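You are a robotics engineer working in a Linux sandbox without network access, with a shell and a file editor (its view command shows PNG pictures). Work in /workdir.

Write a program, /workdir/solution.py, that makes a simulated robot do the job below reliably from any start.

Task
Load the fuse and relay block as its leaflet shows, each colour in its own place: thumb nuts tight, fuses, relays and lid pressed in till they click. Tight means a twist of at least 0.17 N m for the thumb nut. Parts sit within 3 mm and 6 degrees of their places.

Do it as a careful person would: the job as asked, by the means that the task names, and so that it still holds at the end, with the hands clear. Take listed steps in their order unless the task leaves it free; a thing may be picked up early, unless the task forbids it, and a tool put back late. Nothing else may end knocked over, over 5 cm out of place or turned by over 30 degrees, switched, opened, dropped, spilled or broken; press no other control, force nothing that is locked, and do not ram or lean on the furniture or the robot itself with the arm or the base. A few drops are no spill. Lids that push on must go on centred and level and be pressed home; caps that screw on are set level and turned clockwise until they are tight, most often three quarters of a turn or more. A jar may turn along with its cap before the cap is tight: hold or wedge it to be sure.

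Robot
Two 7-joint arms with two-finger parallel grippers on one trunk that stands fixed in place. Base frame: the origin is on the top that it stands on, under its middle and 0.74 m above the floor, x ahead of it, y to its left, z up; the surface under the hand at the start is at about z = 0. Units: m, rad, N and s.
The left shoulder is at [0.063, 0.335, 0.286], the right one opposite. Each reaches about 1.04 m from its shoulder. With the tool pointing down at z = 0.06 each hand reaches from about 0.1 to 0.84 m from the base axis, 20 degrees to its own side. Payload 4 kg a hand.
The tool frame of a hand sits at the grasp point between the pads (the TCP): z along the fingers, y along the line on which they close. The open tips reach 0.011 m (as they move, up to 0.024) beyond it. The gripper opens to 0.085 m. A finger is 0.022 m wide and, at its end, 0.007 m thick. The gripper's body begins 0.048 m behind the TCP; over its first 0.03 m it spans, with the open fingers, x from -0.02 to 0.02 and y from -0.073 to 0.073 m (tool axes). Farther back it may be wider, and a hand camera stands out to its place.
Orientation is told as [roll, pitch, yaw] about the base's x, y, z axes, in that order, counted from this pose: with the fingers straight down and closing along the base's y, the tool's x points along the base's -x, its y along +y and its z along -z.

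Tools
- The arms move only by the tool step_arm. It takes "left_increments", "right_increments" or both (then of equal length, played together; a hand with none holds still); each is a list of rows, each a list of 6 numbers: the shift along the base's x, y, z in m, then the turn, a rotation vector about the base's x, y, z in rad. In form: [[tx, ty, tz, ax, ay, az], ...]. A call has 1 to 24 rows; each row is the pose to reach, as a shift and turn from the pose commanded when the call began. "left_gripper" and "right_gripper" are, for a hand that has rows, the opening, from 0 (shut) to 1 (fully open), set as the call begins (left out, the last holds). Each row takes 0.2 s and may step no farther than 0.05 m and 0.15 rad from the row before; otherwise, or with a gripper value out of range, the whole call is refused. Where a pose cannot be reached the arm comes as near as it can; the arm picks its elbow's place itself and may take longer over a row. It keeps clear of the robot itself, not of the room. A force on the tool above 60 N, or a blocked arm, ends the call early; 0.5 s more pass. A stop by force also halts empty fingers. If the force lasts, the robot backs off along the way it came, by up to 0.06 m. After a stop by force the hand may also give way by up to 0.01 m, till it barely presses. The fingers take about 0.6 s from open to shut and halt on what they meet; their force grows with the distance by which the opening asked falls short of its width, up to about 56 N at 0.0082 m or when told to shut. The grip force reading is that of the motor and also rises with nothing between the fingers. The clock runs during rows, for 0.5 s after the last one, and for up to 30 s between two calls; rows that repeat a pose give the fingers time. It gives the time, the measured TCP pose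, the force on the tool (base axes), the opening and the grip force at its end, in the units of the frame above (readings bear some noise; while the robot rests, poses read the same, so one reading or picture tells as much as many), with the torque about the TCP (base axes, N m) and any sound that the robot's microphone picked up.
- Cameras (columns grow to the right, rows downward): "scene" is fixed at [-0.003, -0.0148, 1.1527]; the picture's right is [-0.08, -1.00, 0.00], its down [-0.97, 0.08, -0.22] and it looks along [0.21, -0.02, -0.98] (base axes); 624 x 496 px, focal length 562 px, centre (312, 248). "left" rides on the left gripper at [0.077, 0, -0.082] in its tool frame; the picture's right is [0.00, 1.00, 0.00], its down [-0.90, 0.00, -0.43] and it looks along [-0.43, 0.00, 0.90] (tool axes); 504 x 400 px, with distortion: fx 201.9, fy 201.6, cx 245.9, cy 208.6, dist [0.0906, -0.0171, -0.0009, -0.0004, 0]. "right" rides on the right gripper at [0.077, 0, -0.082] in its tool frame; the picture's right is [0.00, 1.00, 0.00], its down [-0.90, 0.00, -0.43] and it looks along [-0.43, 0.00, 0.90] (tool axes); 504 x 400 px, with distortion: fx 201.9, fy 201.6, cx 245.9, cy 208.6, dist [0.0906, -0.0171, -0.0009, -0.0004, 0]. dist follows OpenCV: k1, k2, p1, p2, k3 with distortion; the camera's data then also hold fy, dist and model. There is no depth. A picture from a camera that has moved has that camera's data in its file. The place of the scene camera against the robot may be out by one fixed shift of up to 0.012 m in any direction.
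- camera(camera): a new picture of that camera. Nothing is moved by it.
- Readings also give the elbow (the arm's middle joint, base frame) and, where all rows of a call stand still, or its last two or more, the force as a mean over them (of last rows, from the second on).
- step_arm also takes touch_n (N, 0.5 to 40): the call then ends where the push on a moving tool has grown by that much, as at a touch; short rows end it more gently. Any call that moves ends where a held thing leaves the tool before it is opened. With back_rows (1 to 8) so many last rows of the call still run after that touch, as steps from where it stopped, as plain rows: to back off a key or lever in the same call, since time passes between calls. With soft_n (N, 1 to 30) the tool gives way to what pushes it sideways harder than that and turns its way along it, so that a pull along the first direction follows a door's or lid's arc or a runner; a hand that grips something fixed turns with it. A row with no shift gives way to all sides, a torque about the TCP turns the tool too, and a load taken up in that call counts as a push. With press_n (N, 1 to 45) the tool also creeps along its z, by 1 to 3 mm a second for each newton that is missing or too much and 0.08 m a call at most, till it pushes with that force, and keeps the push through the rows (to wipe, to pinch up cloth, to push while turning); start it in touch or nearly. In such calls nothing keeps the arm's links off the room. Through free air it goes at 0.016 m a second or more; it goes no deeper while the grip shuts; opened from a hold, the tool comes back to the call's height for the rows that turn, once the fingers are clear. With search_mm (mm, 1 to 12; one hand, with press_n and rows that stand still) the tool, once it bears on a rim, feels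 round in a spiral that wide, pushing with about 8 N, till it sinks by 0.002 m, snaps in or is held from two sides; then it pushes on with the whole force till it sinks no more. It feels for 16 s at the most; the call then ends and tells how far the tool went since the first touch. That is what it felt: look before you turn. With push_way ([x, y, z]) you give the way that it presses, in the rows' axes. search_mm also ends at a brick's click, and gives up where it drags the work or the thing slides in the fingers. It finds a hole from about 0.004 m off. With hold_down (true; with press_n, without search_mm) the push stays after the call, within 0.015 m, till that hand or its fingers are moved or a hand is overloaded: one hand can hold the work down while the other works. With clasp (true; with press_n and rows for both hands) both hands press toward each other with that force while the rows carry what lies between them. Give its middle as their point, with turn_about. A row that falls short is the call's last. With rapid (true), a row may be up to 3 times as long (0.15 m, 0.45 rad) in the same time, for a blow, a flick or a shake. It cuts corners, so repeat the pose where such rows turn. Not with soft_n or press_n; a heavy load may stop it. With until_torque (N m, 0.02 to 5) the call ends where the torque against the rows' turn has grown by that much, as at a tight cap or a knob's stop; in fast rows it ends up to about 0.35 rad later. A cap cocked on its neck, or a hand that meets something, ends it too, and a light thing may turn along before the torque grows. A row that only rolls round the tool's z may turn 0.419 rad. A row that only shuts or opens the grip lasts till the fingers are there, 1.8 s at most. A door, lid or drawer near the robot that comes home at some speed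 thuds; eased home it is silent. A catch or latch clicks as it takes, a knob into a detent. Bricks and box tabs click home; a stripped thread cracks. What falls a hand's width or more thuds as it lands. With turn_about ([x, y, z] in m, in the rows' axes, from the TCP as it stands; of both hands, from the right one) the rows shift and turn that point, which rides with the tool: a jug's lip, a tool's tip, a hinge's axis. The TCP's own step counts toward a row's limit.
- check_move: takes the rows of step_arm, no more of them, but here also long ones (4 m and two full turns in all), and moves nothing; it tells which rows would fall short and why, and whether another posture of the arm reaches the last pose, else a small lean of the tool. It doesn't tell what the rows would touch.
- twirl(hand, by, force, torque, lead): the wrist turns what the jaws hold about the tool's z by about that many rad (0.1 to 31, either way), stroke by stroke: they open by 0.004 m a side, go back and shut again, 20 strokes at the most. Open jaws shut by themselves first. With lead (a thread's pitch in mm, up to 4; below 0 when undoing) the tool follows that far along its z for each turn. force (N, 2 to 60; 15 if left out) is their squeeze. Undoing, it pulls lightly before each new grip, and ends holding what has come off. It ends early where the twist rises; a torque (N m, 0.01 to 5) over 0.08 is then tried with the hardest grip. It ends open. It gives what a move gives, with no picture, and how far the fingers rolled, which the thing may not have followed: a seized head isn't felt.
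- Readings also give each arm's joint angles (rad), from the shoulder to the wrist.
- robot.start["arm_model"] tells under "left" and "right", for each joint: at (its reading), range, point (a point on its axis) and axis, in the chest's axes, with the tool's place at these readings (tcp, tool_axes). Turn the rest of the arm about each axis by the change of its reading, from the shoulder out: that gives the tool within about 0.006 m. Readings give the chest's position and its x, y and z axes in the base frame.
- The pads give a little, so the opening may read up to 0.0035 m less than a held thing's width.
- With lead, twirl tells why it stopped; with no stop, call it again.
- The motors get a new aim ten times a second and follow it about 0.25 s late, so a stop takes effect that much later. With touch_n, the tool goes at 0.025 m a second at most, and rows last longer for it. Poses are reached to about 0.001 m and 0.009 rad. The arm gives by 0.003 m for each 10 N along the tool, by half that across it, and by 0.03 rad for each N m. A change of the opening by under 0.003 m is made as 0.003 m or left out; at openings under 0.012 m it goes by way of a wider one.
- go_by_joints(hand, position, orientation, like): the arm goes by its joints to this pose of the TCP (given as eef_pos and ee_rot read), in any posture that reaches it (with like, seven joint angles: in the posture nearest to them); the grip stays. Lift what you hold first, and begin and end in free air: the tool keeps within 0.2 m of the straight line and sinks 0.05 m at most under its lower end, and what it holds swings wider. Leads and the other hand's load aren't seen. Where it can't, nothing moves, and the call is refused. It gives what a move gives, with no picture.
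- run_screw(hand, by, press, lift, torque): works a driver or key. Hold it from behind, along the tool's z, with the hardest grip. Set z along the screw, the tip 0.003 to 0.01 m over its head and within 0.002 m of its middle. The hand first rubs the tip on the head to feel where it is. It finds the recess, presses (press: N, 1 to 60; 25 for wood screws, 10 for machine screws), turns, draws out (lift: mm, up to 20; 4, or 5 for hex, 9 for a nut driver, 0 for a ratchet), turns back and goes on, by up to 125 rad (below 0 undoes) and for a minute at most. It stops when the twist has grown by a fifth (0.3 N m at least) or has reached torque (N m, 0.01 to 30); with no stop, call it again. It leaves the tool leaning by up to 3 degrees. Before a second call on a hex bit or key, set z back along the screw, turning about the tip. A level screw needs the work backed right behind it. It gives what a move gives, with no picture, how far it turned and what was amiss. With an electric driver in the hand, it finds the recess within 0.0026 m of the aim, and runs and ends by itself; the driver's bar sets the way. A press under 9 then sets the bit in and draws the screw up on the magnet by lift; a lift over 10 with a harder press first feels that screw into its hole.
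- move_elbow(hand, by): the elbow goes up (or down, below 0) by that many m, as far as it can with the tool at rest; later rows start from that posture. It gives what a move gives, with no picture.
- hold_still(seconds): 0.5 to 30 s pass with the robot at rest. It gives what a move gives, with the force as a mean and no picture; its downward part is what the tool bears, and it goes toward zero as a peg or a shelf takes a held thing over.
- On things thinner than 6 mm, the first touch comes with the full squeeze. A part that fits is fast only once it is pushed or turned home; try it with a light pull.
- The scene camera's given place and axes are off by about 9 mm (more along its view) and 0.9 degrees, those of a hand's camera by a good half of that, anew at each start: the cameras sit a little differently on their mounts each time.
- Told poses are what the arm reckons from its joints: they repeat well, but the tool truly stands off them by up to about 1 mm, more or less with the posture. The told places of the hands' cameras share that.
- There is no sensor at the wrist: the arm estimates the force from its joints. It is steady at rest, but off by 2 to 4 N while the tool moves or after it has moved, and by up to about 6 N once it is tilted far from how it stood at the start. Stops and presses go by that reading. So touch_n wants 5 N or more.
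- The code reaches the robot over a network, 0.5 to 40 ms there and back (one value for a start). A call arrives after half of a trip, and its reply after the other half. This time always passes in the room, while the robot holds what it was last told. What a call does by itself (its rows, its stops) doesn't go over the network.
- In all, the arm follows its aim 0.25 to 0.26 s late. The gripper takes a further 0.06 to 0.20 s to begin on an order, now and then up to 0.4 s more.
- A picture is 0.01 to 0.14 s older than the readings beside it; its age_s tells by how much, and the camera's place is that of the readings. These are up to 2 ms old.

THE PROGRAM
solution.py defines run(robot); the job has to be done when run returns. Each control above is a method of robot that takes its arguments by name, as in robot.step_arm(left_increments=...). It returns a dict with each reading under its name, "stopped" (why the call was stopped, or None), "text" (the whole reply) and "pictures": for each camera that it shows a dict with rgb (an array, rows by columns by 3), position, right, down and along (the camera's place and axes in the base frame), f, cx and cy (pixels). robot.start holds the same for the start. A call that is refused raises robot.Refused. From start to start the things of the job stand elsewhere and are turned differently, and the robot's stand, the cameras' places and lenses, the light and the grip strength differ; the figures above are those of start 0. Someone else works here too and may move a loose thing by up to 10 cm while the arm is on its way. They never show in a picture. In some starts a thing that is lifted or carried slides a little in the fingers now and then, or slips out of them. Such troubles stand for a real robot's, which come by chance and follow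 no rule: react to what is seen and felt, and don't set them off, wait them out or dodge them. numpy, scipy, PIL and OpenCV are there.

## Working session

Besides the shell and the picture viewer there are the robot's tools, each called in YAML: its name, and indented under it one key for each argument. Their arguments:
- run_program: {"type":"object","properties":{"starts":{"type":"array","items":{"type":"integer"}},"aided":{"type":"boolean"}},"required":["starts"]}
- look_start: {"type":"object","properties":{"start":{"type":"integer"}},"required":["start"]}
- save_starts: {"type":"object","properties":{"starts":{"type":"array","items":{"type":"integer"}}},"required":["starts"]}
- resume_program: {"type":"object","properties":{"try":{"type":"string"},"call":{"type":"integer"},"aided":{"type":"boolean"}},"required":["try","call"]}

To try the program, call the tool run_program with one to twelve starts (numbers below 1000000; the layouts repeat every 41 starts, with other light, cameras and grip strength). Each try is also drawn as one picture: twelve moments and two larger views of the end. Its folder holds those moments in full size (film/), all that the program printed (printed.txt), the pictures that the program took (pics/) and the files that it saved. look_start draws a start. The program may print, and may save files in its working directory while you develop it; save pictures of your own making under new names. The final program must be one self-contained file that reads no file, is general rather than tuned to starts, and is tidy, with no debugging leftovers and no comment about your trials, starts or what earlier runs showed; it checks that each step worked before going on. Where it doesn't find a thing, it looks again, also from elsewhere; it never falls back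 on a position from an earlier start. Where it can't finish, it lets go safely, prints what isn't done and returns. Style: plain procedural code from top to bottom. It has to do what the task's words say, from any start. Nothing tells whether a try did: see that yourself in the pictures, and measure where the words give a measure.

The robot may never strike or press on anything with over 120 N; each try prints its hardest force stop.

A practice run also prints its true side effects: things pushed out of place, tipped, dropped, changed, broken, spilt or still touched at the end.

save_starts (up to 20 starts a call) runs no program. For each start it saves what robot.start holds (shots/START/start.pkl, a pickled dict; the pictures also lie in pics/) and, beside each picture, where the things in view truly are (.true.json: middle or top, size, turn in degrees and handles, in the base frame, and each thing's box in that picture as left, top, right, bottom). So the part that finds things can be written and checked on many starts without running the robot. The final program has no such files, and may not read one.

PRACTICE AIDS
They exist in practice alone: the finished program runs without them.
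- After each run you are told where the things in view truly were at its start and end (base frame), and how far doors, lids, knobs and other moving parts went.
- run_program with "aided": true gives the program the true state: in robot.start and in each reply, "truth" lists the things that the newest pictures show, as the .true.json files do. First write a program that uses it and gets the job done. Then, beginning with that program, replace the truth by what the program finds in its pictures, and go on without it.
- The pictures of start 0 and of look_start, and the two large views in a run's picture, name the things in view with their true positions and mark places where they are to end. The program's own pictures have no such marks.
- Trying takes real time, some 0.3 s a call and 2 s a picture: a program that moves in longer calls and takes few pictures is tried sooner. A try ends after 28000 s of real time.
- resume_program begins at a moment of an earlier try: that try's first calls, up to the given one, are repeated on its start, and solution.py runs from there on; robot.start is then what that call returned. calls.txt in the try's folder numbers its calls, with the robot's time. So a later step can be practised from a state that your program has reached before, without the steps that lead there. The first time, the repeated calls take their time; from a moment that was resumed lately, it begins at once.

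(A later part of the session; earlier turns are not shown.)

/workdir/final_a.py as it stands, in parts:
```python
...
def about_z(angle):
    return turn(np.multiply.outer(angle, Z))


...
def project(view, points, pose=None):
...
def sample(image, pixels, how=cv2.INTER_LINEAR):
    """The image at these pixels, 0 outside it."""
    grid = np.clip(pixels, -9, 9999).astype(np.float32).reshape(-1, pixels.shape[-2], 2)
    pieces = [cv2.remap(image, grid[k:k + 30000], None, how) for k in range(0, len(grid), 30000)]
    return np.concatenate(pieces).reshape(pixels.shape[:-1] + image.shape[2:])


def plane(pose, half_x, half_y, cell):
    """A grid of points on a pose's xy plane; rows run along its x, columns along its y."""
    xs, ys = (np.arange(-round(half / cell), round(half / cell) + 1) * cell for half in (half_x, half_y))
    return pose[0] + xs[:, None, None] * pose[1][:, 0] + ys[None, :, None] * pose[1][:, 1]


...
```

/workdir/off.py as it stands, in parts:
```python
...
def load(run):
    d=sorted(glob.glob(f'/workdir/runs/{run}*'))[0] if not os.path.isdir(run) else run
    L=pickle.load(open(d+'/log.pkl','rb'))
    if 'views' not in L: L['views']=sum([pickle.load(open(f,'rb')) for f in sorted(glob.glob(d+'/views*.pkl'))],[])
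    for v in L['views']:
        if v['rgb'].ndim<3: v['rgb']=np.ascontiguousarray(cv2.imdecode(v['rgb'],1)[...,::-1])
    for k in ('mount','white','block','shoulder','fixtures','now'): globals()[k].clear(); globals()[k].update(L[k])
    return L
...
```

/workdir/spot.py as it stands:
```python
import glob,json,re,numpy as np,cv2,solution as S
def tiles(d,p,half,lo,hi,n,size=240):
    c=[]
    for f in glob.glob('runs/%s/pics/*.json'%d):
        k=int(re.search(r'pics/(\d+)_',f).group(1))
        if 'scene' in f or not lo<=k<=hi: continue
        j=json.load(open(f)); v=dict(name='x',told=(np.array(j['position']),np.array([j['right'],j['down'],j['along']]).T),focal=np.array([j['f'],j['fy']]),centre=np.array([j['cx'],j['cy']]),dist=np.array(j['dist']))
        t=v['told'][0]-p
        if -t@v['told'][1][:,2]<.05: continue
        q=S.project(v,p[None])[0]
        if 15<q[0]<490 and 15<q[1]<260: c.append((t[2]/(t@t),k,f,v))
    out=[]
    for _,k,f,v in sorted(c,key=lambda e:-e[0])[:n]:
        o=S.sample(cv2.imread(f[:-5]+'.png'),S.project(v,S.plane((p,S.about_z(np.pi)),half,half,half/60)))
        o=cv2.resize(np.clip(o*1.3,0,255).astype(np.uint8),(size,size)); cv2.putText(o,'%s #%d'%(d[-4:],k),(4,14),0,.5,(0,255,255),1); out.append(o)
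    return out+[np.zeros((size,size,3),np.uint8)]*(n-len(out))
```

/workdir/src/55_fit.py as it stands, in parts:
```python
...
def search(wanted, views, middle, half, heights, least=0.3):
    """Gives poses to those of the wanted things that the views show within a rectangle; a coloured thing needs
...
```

run_program:
  starts: [1012,1013,1014,1015,1016,1017,1018,1019,1020,1021,1022,1023]
  aided: false

```text
start 1012: the program ran to its end; ended at 1823 s after 823 calls; force stops 0; side effects: none; picture: runs/049_start1012/film.png
truly, at the start (base frame, m): main fuse middle [0.184, -0.018, 0.007], turned 173.0 degrees; maxi fuse middle [0.556, -0.541, 0.005], turned -98.0 degrees; maxi fuse middle [0.328, -0.629, 0.005], turned 84.0 degrees; maxi fuse middle [0.392, -0.306, 0.005], turned -153.0 degrees; maxi fuse middle [0.453, -0.308, 0.005], turned 83.0 degrees; maxi fuse middle [0.496, -0.246, 0.005], turned -17.0 degrees; maxi fuse middle [0.188, -0.348, 0.005], turned -90.0 degrees; maxi fuse middle [0.31, -0.303, 0.006], turned -86.0 degrees; plug-in relay middle [0.138, -0.451, 0.011], turned 119.0 degrees; plug-in relay middle [0.428, -0.236, 0.011], turned 149.0 degrees; plug-in relay middle [0.4, -0.586, 0.011], turned 172.0 degrees; plug-in relay middle [0.469, -0.121, 0.011], turned 32.0 degrees; plug-in relay middle [0.642, -0.536, 0.011], turned -117.0 degrees; plug-in relay middle [0.606, -0.441, 0.011], turned -18.0 degrees; thumb nut middle [0.086, 0.155, 0.013], turned -113.0 degrees; thumb nut middle [0.141, 0.28, 0.013], turned -133.0 degrees
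truly, at the end (base frame, m): main fuse middle [0.378, -0.088, 0.059], turned 89.0 degrees; maxi fuse middle [0.275, -0.039, 0.041], turned 90.0 degrees; maxi fuse middle [0.32, -0.039, 0.042], turned 90.0 degrees; maxi fuse middle [0.274, -0.123, 0.042], turned 90.0 degrees; maxi fuse middle [0.274, -0.067, 0.041], turned 90.0 degrees; maxi fuse middle [0.32, -0.067, 0.042], turned 90.0 degrees; maxi fuse middle [0.32, -0.095, 0.042], turned 90.0 degrees; maxi fuse middle [0.274, -0.095, 0.042], turned 90.0 degrees; plug-in relay middle [0.325, -0.23, 0.046], turned -90.0 degrees; plug-in relay middle [0.276, -0.23, 0.046], turned -90.0 degrees; plug-in relay middle [0.325, -0.18, 0.046], turned -90.0 degrees; plug-in relay middle [0.276, -0.18, 0.046], turned -90.0 degrees; plug-in relay middle [0.374, -0.179, 0.046], turned -90.0 degrees; plug-in relay middle [0.374, -0.23, 0.046], turned -90.0 degrees; thumb nut middle [0.377, -0.114, 0.066], turned 109.0 degrees; thumb nut middle [0.377, -0.063, 0.066], turned -77.0 degrees
The block is loaded and its lid is on.

start 1013: the program ran to its end; ended at 1904 s after 889 calls; force stops 0; side effects: none; picture: runs/049_start1013/film.png
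truly, at the start (base frame, m): main fuse middle [0.193, 0.242, 0.007], turned 178.0 degrees; maxi fuse middle [0.555, -0.234, 0.005], turned -129.0 degrees; maxi fuse middle [0.268, -0.085, 0.005], turned -132.0 degrees; maxi fuse middle [0.45, -0.047, 0.005], turned 147.0 degrees; maxi fuse middle [0.194, 0.103, 0.005], turned 163.0 degrees; maxi fuse middle [0.196, -0.03, 0.005], turned 11.0 degrees; maxi fuse middle [0.174, -0.103, 0.005], turned 147.0 degrees; maxi fuse middle [0.05, -0.134, 0.005], turned 8.0 degrees; maxi fuse middle [0.112, 0.034, 0.005], turned 110.0 degrees; plug-in relay middle [0.381, -0.099, 0.011], turned -72.0 degrees; plug-in relay middle [0.431, 0.037, 0.011], turned 178.0 degrees; plug-in relay middle [0.393, -0.443, 0.011], turned 124.0 degrees; plug-in relay middle [0.53, -0.372, 0.011], turned 12.0 degrees; plug-in relay middle [0.447, -0.112, 0.011], turned -72.0 degrees; plug-in relay middle [0.209, -0.397, 0.011], turned 117.0 degrees; thumb nut middle [0.089, 0.104, 0.013], turned -1.0 degrees
truly, at the end (base frame, m): main fuse middle [0.376, 0.112, 0.059], turned -90.0 degrees; maxi fuse middle [0.32, 0.105, 0.042], turned -90.0 degrees; maxi fuse middle [0.274, 0.133, 0.042], turned -90.0 degrees; maxi fuse middle [0.274, 0.105, 0.042], turned -90.0 degrees; maxi fuse middle [0.32, 0.133, 0.042], turned -90.0 degrees; maxi fuse middle [0.32, 0.161, 0.042], turned -90.0 degrees; maxi fuse middle [0.274, 0.077, 0.042], turned -90.0 degrees; maxi fuse middle [0.274, 0.161, 0.041], turned -90.0 degrees; maxi fuse middle [0.32, 0.077, 0.041], turned -90.0 degrees; plug-in relay middle [0.276, 0.02, 0.046], turned -90.0 degrees; plug-in relay middle [0.276, -0.03, 0.046], turned -90.0 degrees; plug-in relay middle [0.374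, -0.029, 0.046], turned 90.0 degrees; plug-in relay middle [0.325, -0.03, 0.046], turned -90.0 degrees; plug-in relay middle [0.374, 0.02, 0.046], turned 90.0 degrees; plug-in relay middle [0.325, 0.02, 0.046], turned -90.0 degrees; thumb nut middle [0.377, 0.137, 0.066], turned 126.0 degrees
The block is loaded and its lid is on.

start 1014: the program ran to its end; ended at 1982 s after 919 calls; force stops 1, the hardest at 60 N; side effects: none; picture: runs/049_start1014/film.png
truly, at the start (base frame, m): main fuse middle [0.083, -0.113, 0.007], turned -58.0 degrees; maxi fuse middle [0.155, -0.631, 0.005], turned -104.0 degrees; maxi fuse middle [0.383, -0.294, 0.005], turned -41.0 degrees; maxi fuse middle [0.362, -0.114, 0.005], turned -140.0 degrees; maxi fuse middle [0.222, -0.582, 0.005], turned 27.0 degrees; maxi fuse middle [0.055, -0.426, 0.005], turned -95.0 degrees; maxi fuse middle [0.089, -0.185, 0.005], turned 140.0 degrees; maxi fuse middle [0.138, -0.287, 0.005], turned -144.0 degrees; maxi fuse middle [0.02, -0.179, 0.005], turned -11.0 degrees; plug-in relay middle [0.337, -0.047, 0.011], turned 89.0 degrees; plug-in relay middle [0.382, -0.222, 0.011], turned 180.0 degrees; plug-in relay middle [0.498, -0.448, 0.011], turned -18.0 degrees; plug-in relay middle [0.435, -0.499, 0.011], turned 173.0 degrees; plug-in relay middle [0.472, -0.574, 0.011], turned -93.0 degrees; plug-in relay middle [0.344, -0.62, 0.011], turned -10.0 degrees; thumb nut middle [0.171, 0.22, 0.013], turned -158.0 degrees
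truly, at the end (base frame, m): main fuse middle [0.277, -0.088, 0.059], turned 90.0 degrees; maxi fuse middle [0.22, -0.095, 0.041], turned 90.0 degrees; maxi fuse middle [0.22, -0.039, 0.041], turned 90.0 degrees; maxi fuse middle [0.22, -0.123, 0.042], turned 90.0 degrees; maxi fuse middle [0.22, -0.067, 0.042], turned 90.0 degrees; maxi fuse middle [0.174, -0.067, 0.042], turned 90.0 degrees; maxi fuse middle [0.174, -0.123, 0.042], turned 90.0 degrees; maxi fuse middle [0.174, -0.039, 0.041], turned 90.0 degrees; maxi fuse middle [0.174, -0.095, 0.042], turned 90.0 degrees; plug-in relay middle [0.176, -0.18, 0.046], turned -90.0 degrees; plug-in relay middle [0.176, -0.23, 0.046], turned -90.0 degrees; plug-in relay middle [0.225, -0.18, 0.046], turned -90.0 degrees; plug-in relay middle [0.225, -0.23, 0.046], turned -90.0 degrees; plug-in relay middle [0.274, -0.18, 0.046], turned -90.0 degrees; plug-in relay middle [0.274, -0.23, 0.046], turned -90.0 degrees; thumb nut middle [0.277, -0.064, 0.066], turned -13.0 degrees
The block is loaded and its lid is on.

start 1015: the program ran to its end; ended at 1786 s after 811 calls; force stops 0; side effects: none; picture: runs/049_start1015/film.png
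truly, at the start (base frame, m): main fuse middle [0.161, -0.022, 0.007], turned 105.0 degrees; maxi fuse middle [0.241, -0.331, 0.005], turned 33.0 degrees; maxi fuse middle [0.185, -0.243, 0.005], turned 180.0 degrees; maxi fuse middle [0.353, -0.618, 0.005], turned 19.0 degrees; maxi fuse middle [0.554, -0.42, 0.005], turned 106.0 degrees; maxi fuse middle [0.64, -0.491, 0.005], turned -49.0 degrees; maxi fuse middle [0.414, -0.563, 0.005], turned 168.0 degrees; maxi fuse middle [0.304, -0.287, 0.008], turned -156.0 degrees; plug-in relay middle [0.095, -0.559, 0.011], turned 69.0 degrees; plug-in relay middle [0.156, -0.364, 0.011], turned -59.0 degrees; plug-in relay middle [0.47, -0.21, 0.011], turned -21.0 degrees; plug-in relay middle [0.153, -0.183, 0.011], turned 3.0 degrees; plug-in relay middle [0.438, -0.632, 0.011], turned -24.0 degrees; plug-in relay middle [0.462, -0.293, 0.011], turned 2.0 degrees; thumb nut middle [0.218, 0.069, 0.013], turned 17.0 degrees; thumb nut middle [0.351, 0.263, 0.013], turned -64.0 degrees
truly, at the end (base frame, m): main fuse middle [0.377, -0.089, 0.059], turned -90.0 degrees; maxi fuse middle [0.274, -0.039, 0.042], turned -90.0 degrees; maxi fuse middle [0.274, -0.067, 0.042], turned 90.0 degrees; maxi fuse middle [0.32, -0.123, 0.042], turned 90.0 degrees; maxi fuse middle [0.32, -0.067, 0.042], turned 90.0 degrees; maxi fuse middle [0.32, -0.039, 0.042], turned 90.0 degrees; maxi fuse middle [0.274, -0.123, 0.041], turned 90.0 degrees; maxi fuse middle [0.32, -0.095, 0.041], turned 90.0 degrees; maxi fuse middle [0.274, -0.095, 0.042], turned 90.0 degrees; plug-in relay middle [0.325, -0.23, 0.046], turned -90.0 degrees; plug-in relay middle [0.276, -0.23, 0.046], turned -90.0 degrees; plug-in relay middle [0.325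, -0.18, 0.046], turned -90.0 degrees; plug-in relay middle [0.276, -0.18, 0.046], turned -90.0 degrees; plug-in relay middle [0.374, -0.18, 0.046], turned -90.0 degrees; plug-in relay middle [0.374, -0.23, 0.046], turned -90.0 degrees; thumb nut middle [0.377, -0.063, 0.066], turned -45.0 degrees
The block is loaded and its lid is on.

start 1016: the program ran to its end; ended at 2109 s after 972 calls; force stops 1, the hardest at 60 N; side effects: none; picture: runs/049_start1016/film.png
truly, at the start (base frame, m): main fuse middle [0.197, 0.173, 0.007], turned -97.0 degrees; maxi fuse middle [0.185, 0.0, 0.005], turned -109.0 degrees; maxi fuse middle [0.121, -0.224, 0.005], turned 174.0 degrees; maxi fuse middle [0.326, -0.213, 0.005], turned 2.0 degrees; maxi fuse middle [0.457, -0.139, 0.005], turned -99.0 degrees; maxi fuse middle [0.189, -0.438, 0.005], turned 6.0 degrees; maxi fuse middle [0.568, -0.299, 0.005], turned -46.0 degrees; maxi fuse middle [0.399, -0.186, 0.005], turned -33.0 degrees; maxi fuse middle [0.196, -0.085, 0.005], turned -93.0 degrees; plug-in relay middle [0.428, 0.048, 0.011], turned 3.0 degrees; plug-in relay middle [0.259, -0.211, 0.011], turned 105.0 degrees; plug-in relay middle [0.478, -0.075, 0.011], turned -153.0 degrees; plug-in relay middle [0.099, -0.161, 0.011], turned 91.0 degrees; plug-in relay middle [0.615, -0.448, 0.011], turned 138.0 degrees; plug-in relay middle [0.451, -0.553, 0.011], turned -126.0 degrees; thumb nut middle [0.362, 0.172, 0.013], turned -108.0 degrees
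truly, at the end (base frame, m): main fuse middle [0.378, 0.012, 0.059], turned -90.0 degrees; maxi fuse middle [0.32, 0.005, 0.042], turned 90.0 degrees; maxi fuse middle [0.274, 0.033, 0.042], turned 90.0 degrees; maxi fuse middle [0.32, -0.023, 0.042], turned -90.0 degrees; maxi fuse middle [0.32, 0.033, 0.041], turned -90.0 degrees; maxi fuse middle [0.32, 0.061, 0.042], turned -90.0 degrees; maxi fuse middle [0.274, -0.023, 0.042], turned -90.0 degrees; maxi fuse middle [0.274, 0.061, 0.042], turned -90.0 degrees; maxi fuse middle [0.274, 0.005, 0.042], turned -90.0 degrees; plug-in relay middle [0.276, -0.08, 0.046], turned -90.0 degrees; plug-in relay middle [0.374, -0.08, 0.046], turned -90.0 degrees; plug-in relay middle [0.374, -0.129, 0.046], turned -90.0 degrees; plug-in relay middle [0.325, -0.13, 0.046], turned -90.0 degrees; plug-in relay middle [0.276, -0.13, 0.046], turned -90.0 degrees; plug-in relay middle [0.325, -0.08, 0.046], turned -90.0 degrees; thumb nut middle [0.377, 0.037, 0.066], turned 122.0 degrees
The block is loaded and its lid is on.

start 1017: the program ran to its end; ended at 4064 s after 2400 calls; force stops 0; side effects: none; picture: runs/049_start1017/film.png
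truly, at the start (base frame, m): main fuse middle [0.236, 0.366, 0.007], turned 10.0 degrees; maxi fuse middle [0.308, -0.086, 0.007], turned -158.0 degrees; maxi fuse middle [0.397, -0.389, 0.005], turned 136.0 degrees; maxi fuse middle [0.613, -0.34, 0.005], turned 63.0 degrees; maxi fuse middle [0.45, 0.09, 0.005], turned -140.0 degrees; maxi fuse middle [0.438, 0.001, 0.005], turned 142.0 degrees; maxi fuse middle [0.049, -0.124, 0.005], turned 170.0 degrees; maxi fuse middle [0.52, -0.408, 0.005], turned 147.0 degrees; maxi fuse middle [0.206, 0.011, 0.005], turned 12.0 degrees; plug-in relay middle [0.125, 0.039, 0.011], turned 171.0 degrees; plug-in relay middle [0.595, -0.216, 0.011], turned -42.0 degrees; plug-in relay middle [0.169, -0.39, 0.011], turned -91.0 degrees; plug-in relay middle [0.072, -0.197, 0.011], turned 69.0 degrees; plug-in relay middle [0.2, -0.095, 0.011], turned 120.0 degrees; plug-in relay middle [0.449, -0.096, 0.011], turned 111.0 degrees; thumb nut middle [0.16, 0.231, 0.013], turned 89.0 degrees
truly, at the end (base frame, m): main fuse middle [0.376, 0.111, 0.059], turned -90.0 degrees; maxi fuse middle [0.2, 0.02, 0.014], turned -140.0 degrees; maxi fuse middle [0.32, 0.161, 0.042], turned -90.0 degrees; maxi fuse middle [0.32, 0.077, 0.042], turned 90.0 degrees; maxi fuse middle [0.45, 0.09, 0.005], turned -140.0 degrees; maxi fuse middle [0.438, 0.001, 0.005], turned 142.0 degrees; maxi fuse middle [0.32, 0.133, 0.042], turned -90.0 degrees; maxi fuse middle [0.32, 0.105, 0.042], turned -90.0 degrees; maxi fuse middle [0.198, 0.012, 0.005], turned 36.0 degrees; plug-in relay middle [0.125, 0.039, 0.011], turned 171.0 degrees; plug-in relay middle [0.595, -0.216, 0.011], turned -42.0 degrees; plug-in relay middle [0.169, -0.39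, 0.011], turned -91.0 degrees; plug-in relay middle [0.072, -0.197, 0.011], turned 69.0 degrees; plug-in relay middle [0.2, -0.095, 0.011], turned 120.0 degrees; plug-in relay middle [0.449, -0.096, 0.011], turned 111.0 degrees; thumb nut middle [0.377, 0.086, 0.066], turned 2.0 degrees
Not done: red fuse, green fuse, yellow fuse, blue fuse, black relay, purple relay, purple relay, teal relay, teal relay, black relay, grey lid

start 1018: the program ran to its end; ended at 1853 s after 840 calls; force stops 1, the hardest at 60 N; side effects: none; picture: runs/049_start1018/film.png
truly, at the start (base frame, m): main fuse middle [0.119, 0.543, 0.007], turned 98.0 degrees; maxi fuse middle [0.18, 0.068, 0.005], turned 88.0 degrees; maxi fuse middle [0.199, 0.166, 0.005], turned -107.0 degrees; maxi fuse middle [0.437, 0.127, 0.005], turned 154.0 degrees; maxi fuse middle [0.201, -0.138, 0.005], turned 110.0 degrees; maxi fuse middle [0.128, 0.172, 0.005], turned 16.0 degrees; maxi fuse middle [0.236, -0.029, 0.005], turned -125.0 degrees; plug-in relay middle [0.151, -0.018, 0.011], turned 166.0 degrees; plug-in relay middle [0.394, -0.294, 0.011], turned -82.0 degrees; plug-in relay middle [0.484, 0.224, 0.011], turned -77.0 degrees; plug-in relay middle [0.441, 0.018, 0.011], turned -179.0 degrees; plug-in relay middle [0.543, -0.104, 0.011], turned 130.0 degrees; plug-in relay middle [0.563, -0.18, 0.011], turned 117.0 degrees; thumb nut middle [0.229, 0.334, 0.013], turned -67.0 degrees; thumb nut middle [0.153, 0.326, 0.013], turned 156.0 degrees; fuse block lid middle [0.456, 0.517, 0.036], turned -170.0 degrees
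truly, at the end (base frame, m): main fuse middle [0.377, 0.212, 0.059], turned -90.0 degrees; maxi fuse middle [0.32, 0.205, 0.042], turned -90.0 degrees; maxi fuse middle [0.274, 0.233, 0.042], turned -90.0 degrees; maxi fuse middle [0.32, 0.177, 0.041], turned -90.0 degrees; maxi fuse middle [0.32, 0.233, 0.042], turned -90.0 degrees; maxi fuse middle [0.32, 0.261, 0.042], turned -90.0 degrees; maxi fuse middle [0.274, 0.177, 0.042], turned -90.0 degrees; maxi fuse middle [0.274, 0.261, 0.042], turned -90.0 degrees; maxi fuse middle [0.274, 0.205, 0.042], turned -90.0 degrees; plug-in relay middle [0.325, 0.07, 0.046], turned -90.0 degrees; plug-in relay middle [0.374, 0.12, 0.046], turned 90.0 degrees; plug-in relay middle [0.374, 0.07, 0.047], turned -90.0 degrees; plug-in relay middle [0.276, 0.12, 0.046], turned -90.0 degrees; plug-in relay middle [0.276, 0.07, 0.046], turned -90.0 degrees; plug-in relay middle [0.325, 0.12, 0.046], turned -90.0 degrees; thumb nut middle [0.377, 0.236, 0.066], turned 143.0 degrees
The block is loaded and its lid is on.

start 1019: the program ran to its end; ended at 1879 s after 878 calls; force stops 0; side effects: none; picture: runs/049_start1019/film.png
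truly, at the start (base frame, m): main fuse middle [0.237, 0.259, 0.007], turned 82.0 degrees; maxi fuse middle [0.554, -0.361, 0.005], turned 88.0 degrees; maxi fuse middle [0.428, -0.42, 0.005], turned -14.0 degrees; maxi fuse middle [0.22, 0.078, 0.005], turned -140.0 degrees; maxi fuse middle [0.426, -0.02, 0.005], turned -90.0 degrees; maxi fuse middle [0.098, -0.248, 0.005], turned -81.0 degrees; maxi fuse middle [0.159, -0.128, 0.005], turned 19.0 degrees; maxi fuse middle [0.218, -0.085, 0.005], turned -73.0 degrees; maxi fuse middle [0.469, -0.104, 0.005], turned 120.0 degrees; plug-in relay middle [0.152, -0.051, 0.011], turned -149.0 degrees; plug-in relay middle [0.279, -0.397, 0.011], turned -70.0 degrees; plug-in relay middle [0.354, -0.399, 0.011], turned -122.0 degrees; plug-in relay middle [0.626, -0.217, 0.011], turned 66.0 degrees; plug-in relay middle [0.538, -0.265, 0.011], turned 160.0 degrees; plug-in relay middle [0.5, 0.08, 0.011], turned -74.0 degrees; thumb nut middle [0.252, 0.405, 0.013], turned -89.0 degrees
truly, at the end (base frame, m): main fuse middle [0.377, 0.111, 0.059], turned 90.0 degrees; maxi fuse middle [0.32, 0.105, 0.041], turned -90.0 degrees; maxi fuse middle [0.274, 0.133, 0.042], turned -90.0 degrees; maxi fuse middle [0.32, 0.077, 0.042], turned -90.0 degrees; maxi fuse middle [0.274, 0.077, 0.042], turned -90.0 degrees; maxi fuse middle [0.32, 0.161, 0.042], turned -90.0 degrees; maxi fuse middle [0.32, 0.133, 0.042], turned -90.0 degrees; maxi fuse middle [0.274, 0.161, 0.042], turned -90.0 degrees; maxi fuse middle [0.274, 0.105, 0.042], turned -90.0 degrees; plug-in relay middle [0.276, 0.02, 0.046], turned -90.0 degrees; plug-in relay middle [0.276, -0.03, 0.046], turned -90.0 degrees; plug-in relay middle [0.374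, -0.03, 0.046], turned -90.0 degrees; plug-in relay middle [0.325, -0.03, 0.046], turned -90.0 degrees; plug-in relay middle [0.374, 0.02, 0.046], turned -90.0 degrees; plug-in relay middle [0.325, 0.02, 0.046], turned -90.0 degrees; thumb nut middle [0.377, 0.086, 0.066], turned -70.0 degrees
The block is loaded and its lid is on.

start 1020: the program ran to its end; ended at 2105 s after 1000 calls; force stops 0; side effects: none; picture: runs/049_start1020/film.png
truly, at the start (base frame, m): main fuse middle [0.468, 0.175, 0.007], turned 52.0 degrees; maxi fuse middle [0.422, -0.098, 0.005], turned 56.0 degrees; maxi fuse middle [0.661, -0.276, 0.005], turned 1.0 degrees; maxi fuse middle [0.356, -0.377, 0.005], turned 135.0 degrees; maxi fuse middle [0.252, -0.085, 0.005], turned -168.0 degrees; maxi fuse middle [0.375, -0.296, 0.005], turned -2.0 degrees; maxi fuse middle [0.174, 0.011, 0.005], turned 10.0 degrees; maxi fuse middle [0.473, 0.085, 0.005], turned -104.0 degrees; maxi fuse middle [0.163, -0.298, 0.005], turned 113.0 degrees; plug-in relay middle [0.188, -0.044, 0.011], turned 81.0 degrees; plug-in relay middle [0.253, -0.44, 0.011], turned 39.0 degrees; plug-in relay middle [0.459, -0.386, 0.011], turned 95.0 degrees; plug-in relay middle [0.101, -0.082, 0.011], turned -61.0 degrees; plug-in relay middle [0.183, -0.125, 0.011], turned -145.0 degrees; plug-in relay middle [0.489, -0.065, 0.011], turned 64.0 degrees; thumb nut middle [0.32, 0.258, 0.013], turned 144.0 degrees
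truly, at the end (base frame, m): main fuse middle [0.378, 0.111, 0.059], turned 90.0 degrees; maxi fuse middle [0.32, 0.105, 0.042], turned -90.0 degrees; maxi fuse middle [0.32, 0.161, 0.041], turned -90.0 degrees; maxi fuse middle [0.274, 0.105, 0.042], turned 90.0 degrees; maxi fuse middle [0.274, 0.077, 0.042], turned -90.0 degrees; maxi fuse middle [0.274, 0.133, 0.042], turned 90.0 degrees; maxi fuse middle [0.32, 0.133, 0.041], turned -90.0 degrees; maxi fuse middle [0.274, 0.161, 0.042], turned -90.0 degrees; maxi fuse middle [0.32, 0.077, 0.042], turned 90.0 degrees; plug-in relay middle [0.325, -0.03, 0.046], turned -90.0 degrees; plug-in relay middle [0.374, 0.02, 0.046], turned -90.0 degrees; plug-in relay middle [0.325, 0.02, 0.046], turned -90.0 degrees; plug-in relay middle [0.276, 0.02, 0.047], turned -90.0 degrees; plug-in relay middle [0.276, -0.03, 0.046], turned -90.0 degrees; plug-in relay middle [0.374, -0.03, 0.046], turned -90.0 degrees; thumb nut middle [0.377, 0.086, 0.066], turned 96.0 degrees
The block is loaded and its lid is on.

start 1021: the program ran to its end; ended at 1811 s after 843 calls; force stops 0; side effects: none; picture: runs/049_start1021/film.png
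truly, at the start (base frame, m): main fuse middle [0.078, 0.205, 0.007], turned -113.0 degrees; maxi fuse middle [0.561, -0.382, 0.005], turned 113.0 degrees; maxi fuse middle [0.076, -0.051, 0.005], turned 106.0 degrees; maxi fuse middle [0.365, 0.164, 0.005], turned -84.0 degrees; maxi fuse middle [0.435, -0.135, 0.005], turned 9.0 degrees; maxi fuse middle [0.094, -0.184, 0.005], turned -40.0 degrees; maxi fuse middle [0.369, -0.138, 0.005], turned 35.0 degrees; maxi fuse middle [0.489, -0.26, 0.005], turned -40.0 degrees; maxi fuse middle [0.152, -0.112, 0.005], turned -19.0 degrees; plug-in relay middle [0.44, -0.02, 0.011], turned -7.0 degrees; plug-in relay middle [0.345, -0.425, 0.011], turned 64.0 degrees; plug-in relay middle [0.195, -0.435, 0.011], turned 144.0 degrees; plug-in relay middle [0.378, -0.024, 0.011], turned -165.0 degrees; plug-in relay middle [0.554, -0.285, 0.011], turned -39.0 degrees; plug-in relay middle [0.241, -0.133, 0.011], turned -114.0 degrees; thumb nut middle [0.114, 0.016, 0.013], turned -89.0 degrees
truly, at the end (base frame, m): main fuse middle [0.327, 0.062, 0.059], turned -90.0 degrees; maxi fuse middle [0.27, 0.055, 0.042], turned 90.0 degrees; maxi fuse middle [0.27, 0.111, 0.042], turned -90.0 degrees; maxi fuse middle [0.27, 0.027, 0.041], turned -90.0 degrees; maxi fuse middle [0.27, 0.083, 0.042], turned -90.0 degrees; maxi fuse middle [0.224, 0.083, 0.041], turned -90.0 degrees; maxi fuse middle [0.224, 0.027, 0.042], turned -90.0 degrees; maxi fuse middle [0.224, 0.111, 0.042], turned -90.0 degrees; maxi fuse middle [0.224, 0.055, 0.041], turned -90.0 degrees; plug-in relay middle [0.275, -0.08, 0.046], turned -90.0 degrees; plug-in relay middle [0.226, -0.08, 0.046], turned -90.0 degrees; plug-in relay middle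 [0.324, -0.08, 0.046], turned -90.0 degrees; plug-in relay middle [0.226, -0.03, 0.046], turned -90.0 degrees; plug-in relay middle [0.324, -0.03, 0.046], turned -90.0 degrees; plug-in relay middle [0.275, -0.03, 0.046], turned -90.0 degrees; thumb nut middle [0.327, 0.036, 0.066], turned -41.0 degrees
The block is loaded and its lid is on.

start 1022: the program ran to its end; ended at 1892 s after 862 calls; force stops 0; side effects: none; picture: runs/049_start1022/film.png
truly, at the start (base frame, m): main fuse middle [0.373, 0.354, 0.007], turned 88.0 degrees; maxi fuse middle [0.418, 0.068, 0.005], turned 24.0 degrees; maxi fuse middle [0.109, -0.174, 0.005], turned 50.0 degrees; maxi fuse middle [0.055, 0.076, 0.005], turned 67.0 degrees; maxi fuse middle [0.322, -0.261, 0.005], turned 152.0 degrees; maxi fuse middle [0.406, 0.129, 0.005], turned -177.0 degrees; maxi fuse middle [0.528, -0.117, 0.005], turned -83.0 degrees; maxi fuse middle [0.359, 0.061, 0.005], turned 145.0 degrees; maxi fuse middle [0.117, -0.261, 0.005], turned 57.0 degrees; plug-in relay middle [0.525, -0.055, 0.011], turned -90.0 degrees; plug-in relay middle [0.268, -0.228, 0.011], turned -2.0 degrees; plug-in relay middle [0.132, 0.121, 0.011], turned 68.0 degrees; plug-in relay middle [0.126, 0.21, 0.011], turned -22.0 degrees; plug-in relay middle [0.163, 0.054, 0.011], turned 6.0 degrees; plug-in relay middle [0.219, 0.06, 0.011], turned -137.0 degrees; thumb nut middle [0.43, 0.353, 0.013], turned 50.0 degrees
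truly, at the end (base frame, m): main fuse middle [0.327, 0.262, 0.059], turned 90.0 degrees; maxi fuse middle [0.27, 0.255, 0.041], turned -90.0 degrees; maxi fuse middle [0.224, 0.283, 0.041], turned -90.0 degrees; maxi fuse middle [0.224, 0.255, 0.041], turned -90.0 degrees; maxi fuse middle [0.27, 0.283, 0.041], turned -90.0 degrees; maxi fuse middle [0.27, 0.311, 0.041], turned -90.0 degrees; maxi fuse middle [0.224, 0.227, 0.041], turned -90.0 degrees; maxi fuse middle [0.224, 0.311, 0.042], turned -90.0 degrees; maxi fuse middle [0.27, 0.227, 0.042], turned -90.0 degrees; plug-in relay middle [0.275, 0.12, 0.047], turned -90.0 degrees; plug-in relay middle [0.324, 0.17, 0.046], turned -90.0 degrees; plug-in relay middle [0.275, 0.17, 0.047], turned -90.0 degrees; plug-in relay middle [0.226, 0.17, 0.046], turned -90.0 degrees; plug-in relay middle [0.226, 0.12, 0.046], turned -90.0 degrees; plug-in relay middle [0.324, 0.12, 0.047], turned -90.0 degrees; thumb nut middle [0.327, 0.286, 0.066], turned 102.0 degrees
The block is loaded and its lid is on.

start 1023: the program ran to its end; ended at 1781 s after 836 calls; force stops 1, the hardest at 60 N; side effects: none; picture: runs/049_start1023/film.png
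truly, at the start (base frame, m): main fuse middle [0.171, 0.207, 0.007], turned -47.0 degrees; maxi fuse middle [0.198, 0.135, 0.005], turned 115.0 degrees; maxi fuse middle [0.311, -0.405, 0.005], turned -71.0 degrees; maxi fuse middle [0.346, 0.236, 0.005], turned -11.0 degrees; maxi fuse middle [0.47, -0.425, 0.005], turned 22.0 degrees; maxi fuse middle [0.165, -0.365, 0.005], turned -163.0 degrees; maxi fuse middle [0.197, 0.028, 0.005], turned 100.0 degrees; maxi fuse middle [0.329, -0.099, 0.005], turned -1.0 degrees; plug-in relay middle [0.483, 0.053, 0.011], turned 157.0 degrees; plug-in relay middle [0.63, -0.208, 0.011], turned 22.0 degrees; plug-in relay middle [0.588, -0.327, 0.011], turned -109.0 degrees; plug-in relay middle [0.477, -0.017, 0.011], turned 22.0 degrees; plug-in relay middle [0.247, -0.413, 0.011], turned -134.0 degrees; plug-in relay middle [0.545, -0.244, 0.011], turned -15.0 degrees; thumb nut middle [0.158, 0.348, 0.013], turned -52.0 degrees; fuse block lid middle [0.402, 0.452, 0.036], turned 133.0 degrees
truly, at the end (base frame, m): main fuse middle [0.377, 0.111, 0.059], turned 90.0 degrees; maxi fuse middle [0.274, 0.161, 0.042], turned -90.0 degrees; maxi fuse middle [0.32, 0.161, 0.042], turned -90.0 degrees; maxi fuse middle [0.32, 0.077, 0.042], turned -90.0 degrees; maxi fuse middle [0.274, 0.077, 0.042], turned 90.0 degrees; maxi fuse middle [0.274, 0.133, 0.042], turned -90.0 degrees; maxi fuse middle [0.32, 0.133, 0.042], turned -90.0 degrees; maxi fuse middle [0.32, 0.105, 0.042], turned -90.0 degrees; maxi fuse middle [0.274, 0.105, 0.041], turned -90.0 degrees; plug-in relay middle [0.276, 0.02, 0.046], turned -90.0 degrees; plug-in relay middle [0.374, 0.02, 0.046], turned -90.0 degrees; plug-in relay middle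 [0.374, -0.03, 0.046], turned -90.0 degrees; plug-in relay middle [0.325, -0.03, 0.046], turned -90.0 degrees; plug-in relay middle [0.276, -0.03, 0.046], turned -90.0 degrees; plug-in relay middle [0.325, 0.02, 0.046], turned -90.0 degrees; thumb nut middle [0.377, 0.086, 0.066], turned -48.0 degrees
The block is loaded and its lid is on.
```

```bash
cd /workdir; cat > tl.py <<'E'
import sys
L=[l.split() for l in open('runs/%s/calls.txt'%sys.argv[1])]; t=[float(l[1]) for l in L]
print(' '.join('%s'%(('%.1f'%(t[i]-t[i-1])) if l[3]=='step_arm' else {'check_move':'.','camera':'C'}.get(l[3],l[3][:2].upper()))+('[%d]'%(i+1) if (i+1)%25==0 else '') for i,l in enumerate(L) if int(sys.argv[2])<=i<int(sys.argv[3])))
E
python3 tl.py 049_start1017 380 760; ls runs/049_start1017/pics | wc -l; python3 - <<'E'
from spot import *
import os
d='049_start1017'
fs=sorted([f for f in glob.glob('runs/%s/pics/*.json'%d) if 'scene' not in f],key=lambda f:int(re.search(r'pics/(\d+)_',f).group(1)))
print(' '.join('%s(%d,%d)'%(os.path.basename(f)[:-5].replace('_left','L').replace('_right','R'),*(np.array(j['position'])+np.array(j['along'])*(-j['position'][2]/min(j['along'][2],-.1)))[:2]*100) for f in fs for j in [json.load(open(f))] if 380<int(re.search(r'pics/(\d+)_',f).group(1))<900))
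E
```

```text
C . 3.3 C . 5.3 C . 2.9 C 0.9 3.4 1.6 1.3 1.0 . 2.2 1.1 . 3.3[400] C . 4.5 1.4 C . 2.1 C . 5.7 . 6.2 C . 2.2 C . 3.2 C . 1.7 C . 4.6 1.3[425] C . 2.9 C . 3.1 C . 3.7 C . 1.2 C . 2.5 C . 3.2 C . 3.9 . 2.0 C .[450] 5.4 4.0 C . 4.8 C . 5.4 C . 6.1 1.6 . 4.7 1.9 C . 4.9 2.7 C . 3.9 C . 2.1[475] C . 3.1 C . 3.1 C . 4.9 C . 3.3 C . 2.6 . 3.5 C . 3.1 C . 1.7 C .[500] 1.3 C . 3.5 C . 4.4 C . 3.1 C . 4.9 3.7 C . 5.4 4.1 . 6.1 2.4 C . 3.3 C[525] . 3.3 C . 2.7 C . 2.8 C . 5.3 C . 5.6 1.6 C . 4.2 C . 2.3 C . 2.5 C[550] . 2.3 . 2.5 C . 3.6 C . 2.1 C . 6.1 1.7 C . 5.4 2.9 C . 2.3 C . 4.8 .[575] 5.1 C . 1.9 C . 2.3 C . 4.7 4.1 C . 3.6 C . 3.8 C . 2.1 C . 1.9 C .[600] 5.3 C . 3.3 C . 2.3 . 1.7 C . 2.5 C . 4.3 C . 4.8 4.1 C . 3.3 C . 3.7[625] C . 4.5 0.8 GO . 0.7 . 5.3 C . 2.2 C . 1.9 C . 3.9 C . 3.3 C . 4.5 1.4[650] C . 2.1 C . 3.8 C . 4.1 C . 2.6 . 2.7 C . 2.1 C . 2.4 C . 1.7 C .[675] 1.8 C . 4.6 C . 3.3 C . 5.3 1.9 . 4.8 2.0 C . 3.1 C . 4.5 C . 3.3 C .[700] 3.7 C . 2.7 C . 3.1 C . 2.4 C . 2.0 C . 2.7 . 2.7 C . 4.4 C . 1.3 C[725] . 3.3 C . 4.3 C . 6.0 1.4 . 5.5 2.7 C . 5.3 C . 5.4 1.4 C . 2.9 C . 3.5[750] C . 2.5 C . 3.7 C . 4.1 C
1270
401R(30,-2) 404R(19,-8) 408R(40,-14) 418R(22,-5) 421R(31,-22) 424R(15,-14) 427R(27,-2) 430R(18,-12) 433R(40,-11) 437R(29,-9) 448R(35,-3) 452R(16,18) 455R(9,0) 460L(17,-6) 463L(25,-45) 466L(11,-8) 469L(13,5) 474L(31,7) 477L(55,47) 480L(11,47) 483L(44,33) 486L(44,56) 489L(23,54) 492L(14,66) 497R(25,-41) 501R(51,-42) 504R(55,-33) 507R(16,36) 515L(13,-11) 519L(19,-3) 522L(33,32) 525L(56,51) 528L(12,42) 531L(40,57) 534L(13,70) 537L(28,54) 542R(30,-43) 545R(56,-50) 548R(33,-29) 551R(56,-30) 554R(28,-46) 557R(32,-18) 560R(20,38) 565R(13,9) 572L(20,-47) 575L(56,-31) 578L(20,-26) 581L(33,0) 584L(56,42) 587L(13,63) 591L(56,50) 595L(20,34) 598L(50,54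) 601L(20,54) 606R(29,-42) 609R(32,-30) 612R(56,-31) 616R(13,2) 620R(18,38) 623R(14,9) 628L(23,-4) 631L(30,-27) 634L(13,6) 639L(46,16) 642L(55,45) 645L(46,56) 648L(46,33) 651L(16,36) 654L(13,68) 657L(25,53) 662R(23,-41) 665R(43,-42) 668R(13,-53) 672R(46,-44) 675R(55,-35) 678R(17,-2) 688L(21,-4) 691L(12,12) 694L(32,1) 697L(57,51) 700L(50,55) 704L(18,34) 707L(49,54) 710L(13,70) 713L(28,54) 718R(30,-43) 721R(41,-42) 724R(13,-28) 727R(33,-28) 730R(55,-37) 733R(12,1) 736R(19,16) 744L(13,-10) 747L(20,-5) 750L(20,-3) 753L(56,-30) 756L(33,31) 759L(56,50) 762L(12,41) 765L(41,57) 768L(29,54) 773R(29,-42) 776R(33,-29) 779R(56,-30) 782R(28,-45) 785R(19,38) 793L(58,-28) 796L(13,7) 800L(32,3) 803L(55,44) 806L(47,33) 809L(47,53) 812L(13,68) 815L(26,54) 820R(22,-42) 823R(55,-36) 826R(32,-36) 829R(30,-47) 833R(16,-4) 836R(26,-27) 839R(18,17) 845L(21,-4) 849L(12,11) 852L(32,2) 855L(50,55) 858L(57,51) 861L(18,34) 864L(49,54) 867L(13,69) 870L(28,54) 875R(30,-43) 878R(41,-42) 881R(13,-28) 884R(33,-28) 887R(55,-37) 890R(12,1) 893R(19,17) 899L(18,-5)
```

```bash
cd /workdir && python3 tl.py 049_start1017 200 405; cat > spot2.py <<'E'
import glob,json,re,sys,numpy as np,cv2,solution as S
def strip(d,p,half,lo,hi,size=150,maxn=32,minq=0):
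    out=[]
    for f in sorted(glob.glob('runs/%s/pics/*.json'%d),key=lambda f:int(re.search(r'pics/(\d+)_',f).group(1))):
        k=int(re.search(r'pics/(\d+)_',f).group(1))
        if 'scene' in f or not lo<=k<=hi: continue
        j=json.load(open(f)); v=dict(name='x',told=(np.array(j['position']),np.array([j['right'],j['down'],j['along']]).T),focal=np.array([j['f'],j['fy']]),centre=np.array([j['cx'],j['cy']]),dist=np.array(j['dist']))
        t=v['told'][0]-p
        if -t@v['told'][1][:,2]<.05 or .2*t[2]/(t@t)<minq: continue
        q=S.project(v,p[None])[0]
        if 15<q[0]<490 and 15<q[1]<260:
            o=S.sample(cv2.imread(f[:-5]+'.png'),S.project(v,S.plane((p,S.about_z(np.pi)),half,half,half/60)))
            o=cv2.resize(np.clip(o*1.3,0,255).astype(np.uint8),(size,size)); cv2.putText(o,'%d'%k,(4,14),0,.5,(0,255,255),1); out.append(o)
    return out[:maxn]
def sheet(t,name,cols=8):
    t=t+[t[0]*0]*(-len(t)%cols); cv2.imwrite(name,np.vstack([np.hstack(t[i:i+cols]) for i in range(0,len(t),cols)]))
E
python3 - <<'E'
from spot2 import *
t=strip('049_start1017',np.array([.205,.015,.008]),.06,130,480,minq=.4,maxn=16)+strip('049_start1017',np.array([.308,-.086,.008]),.06,130,480,minq=.55,maxn=16)
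sheet(t,'v/f1017.png')
E
```

```text
2.7 1.8 1.7 0.7 TW 0.8 TW 0.9 TW 0.7 TW 0.7 TW 1.0 1.1 . 4.8 C 0.9 3.4 1.1 1.3 1.0 . 5.3[225] 3.3 2.0 3.5 1.5 0.8 0.7 1.4 1.3 . 1.6 2.7 2.6 2.5 0.7 0.8 0.7 0.9 . 6.0 1.0 . 4.5 2.9 C 0.9[250] 3.3 1.7 1.3 0.9 . 1.9 3.4 0.9 1.1 C . 2.1 C 0.9 3.4 1.1 1.3 1.0 . 4.3 2.0 3.3 2.2 17.2 1.6[275] 1.0 1.1 . 1.5 2.8 2.5 2.6 0.7 0.9 . 5.0 . 3.7 C 1.1 3.3 1.9 1.3 0.9 . 3.1 3.4 0.9 1.1 C[300] . 4.9 1.7 C 0.9 3.3 1.2 1.3 1.0 . 5.4 0.9 1.9 3.7 1.8 0.7 0.9 1.2 . 1.7 2.8 2.6 2.5 0.7 0.8[325] 0.9 . 5.4 1.8 C 0.9 3.4 1.1 1.3 1.0 . 4.7 2.0 3.5 1.5 0.8 0.7 1.1 1.2 . 1.5 2.6 2.5 2.6 0.7[350] 0.7 1.0 . 4.9 1.5 C . 3.0 C . 5.2 C . 2.9 3.3 3.4 0.7 1.1 . 4.9 0.9 C . 4.6 C[375] . 3.1 C . 2.9 C . 3.3 C . 5.3 C . 2.9 C 0.9 3.4 1.6 1.3 1.0 . 2.2 1.1 . 3.3[400] C . 4.5 1.4 C
```

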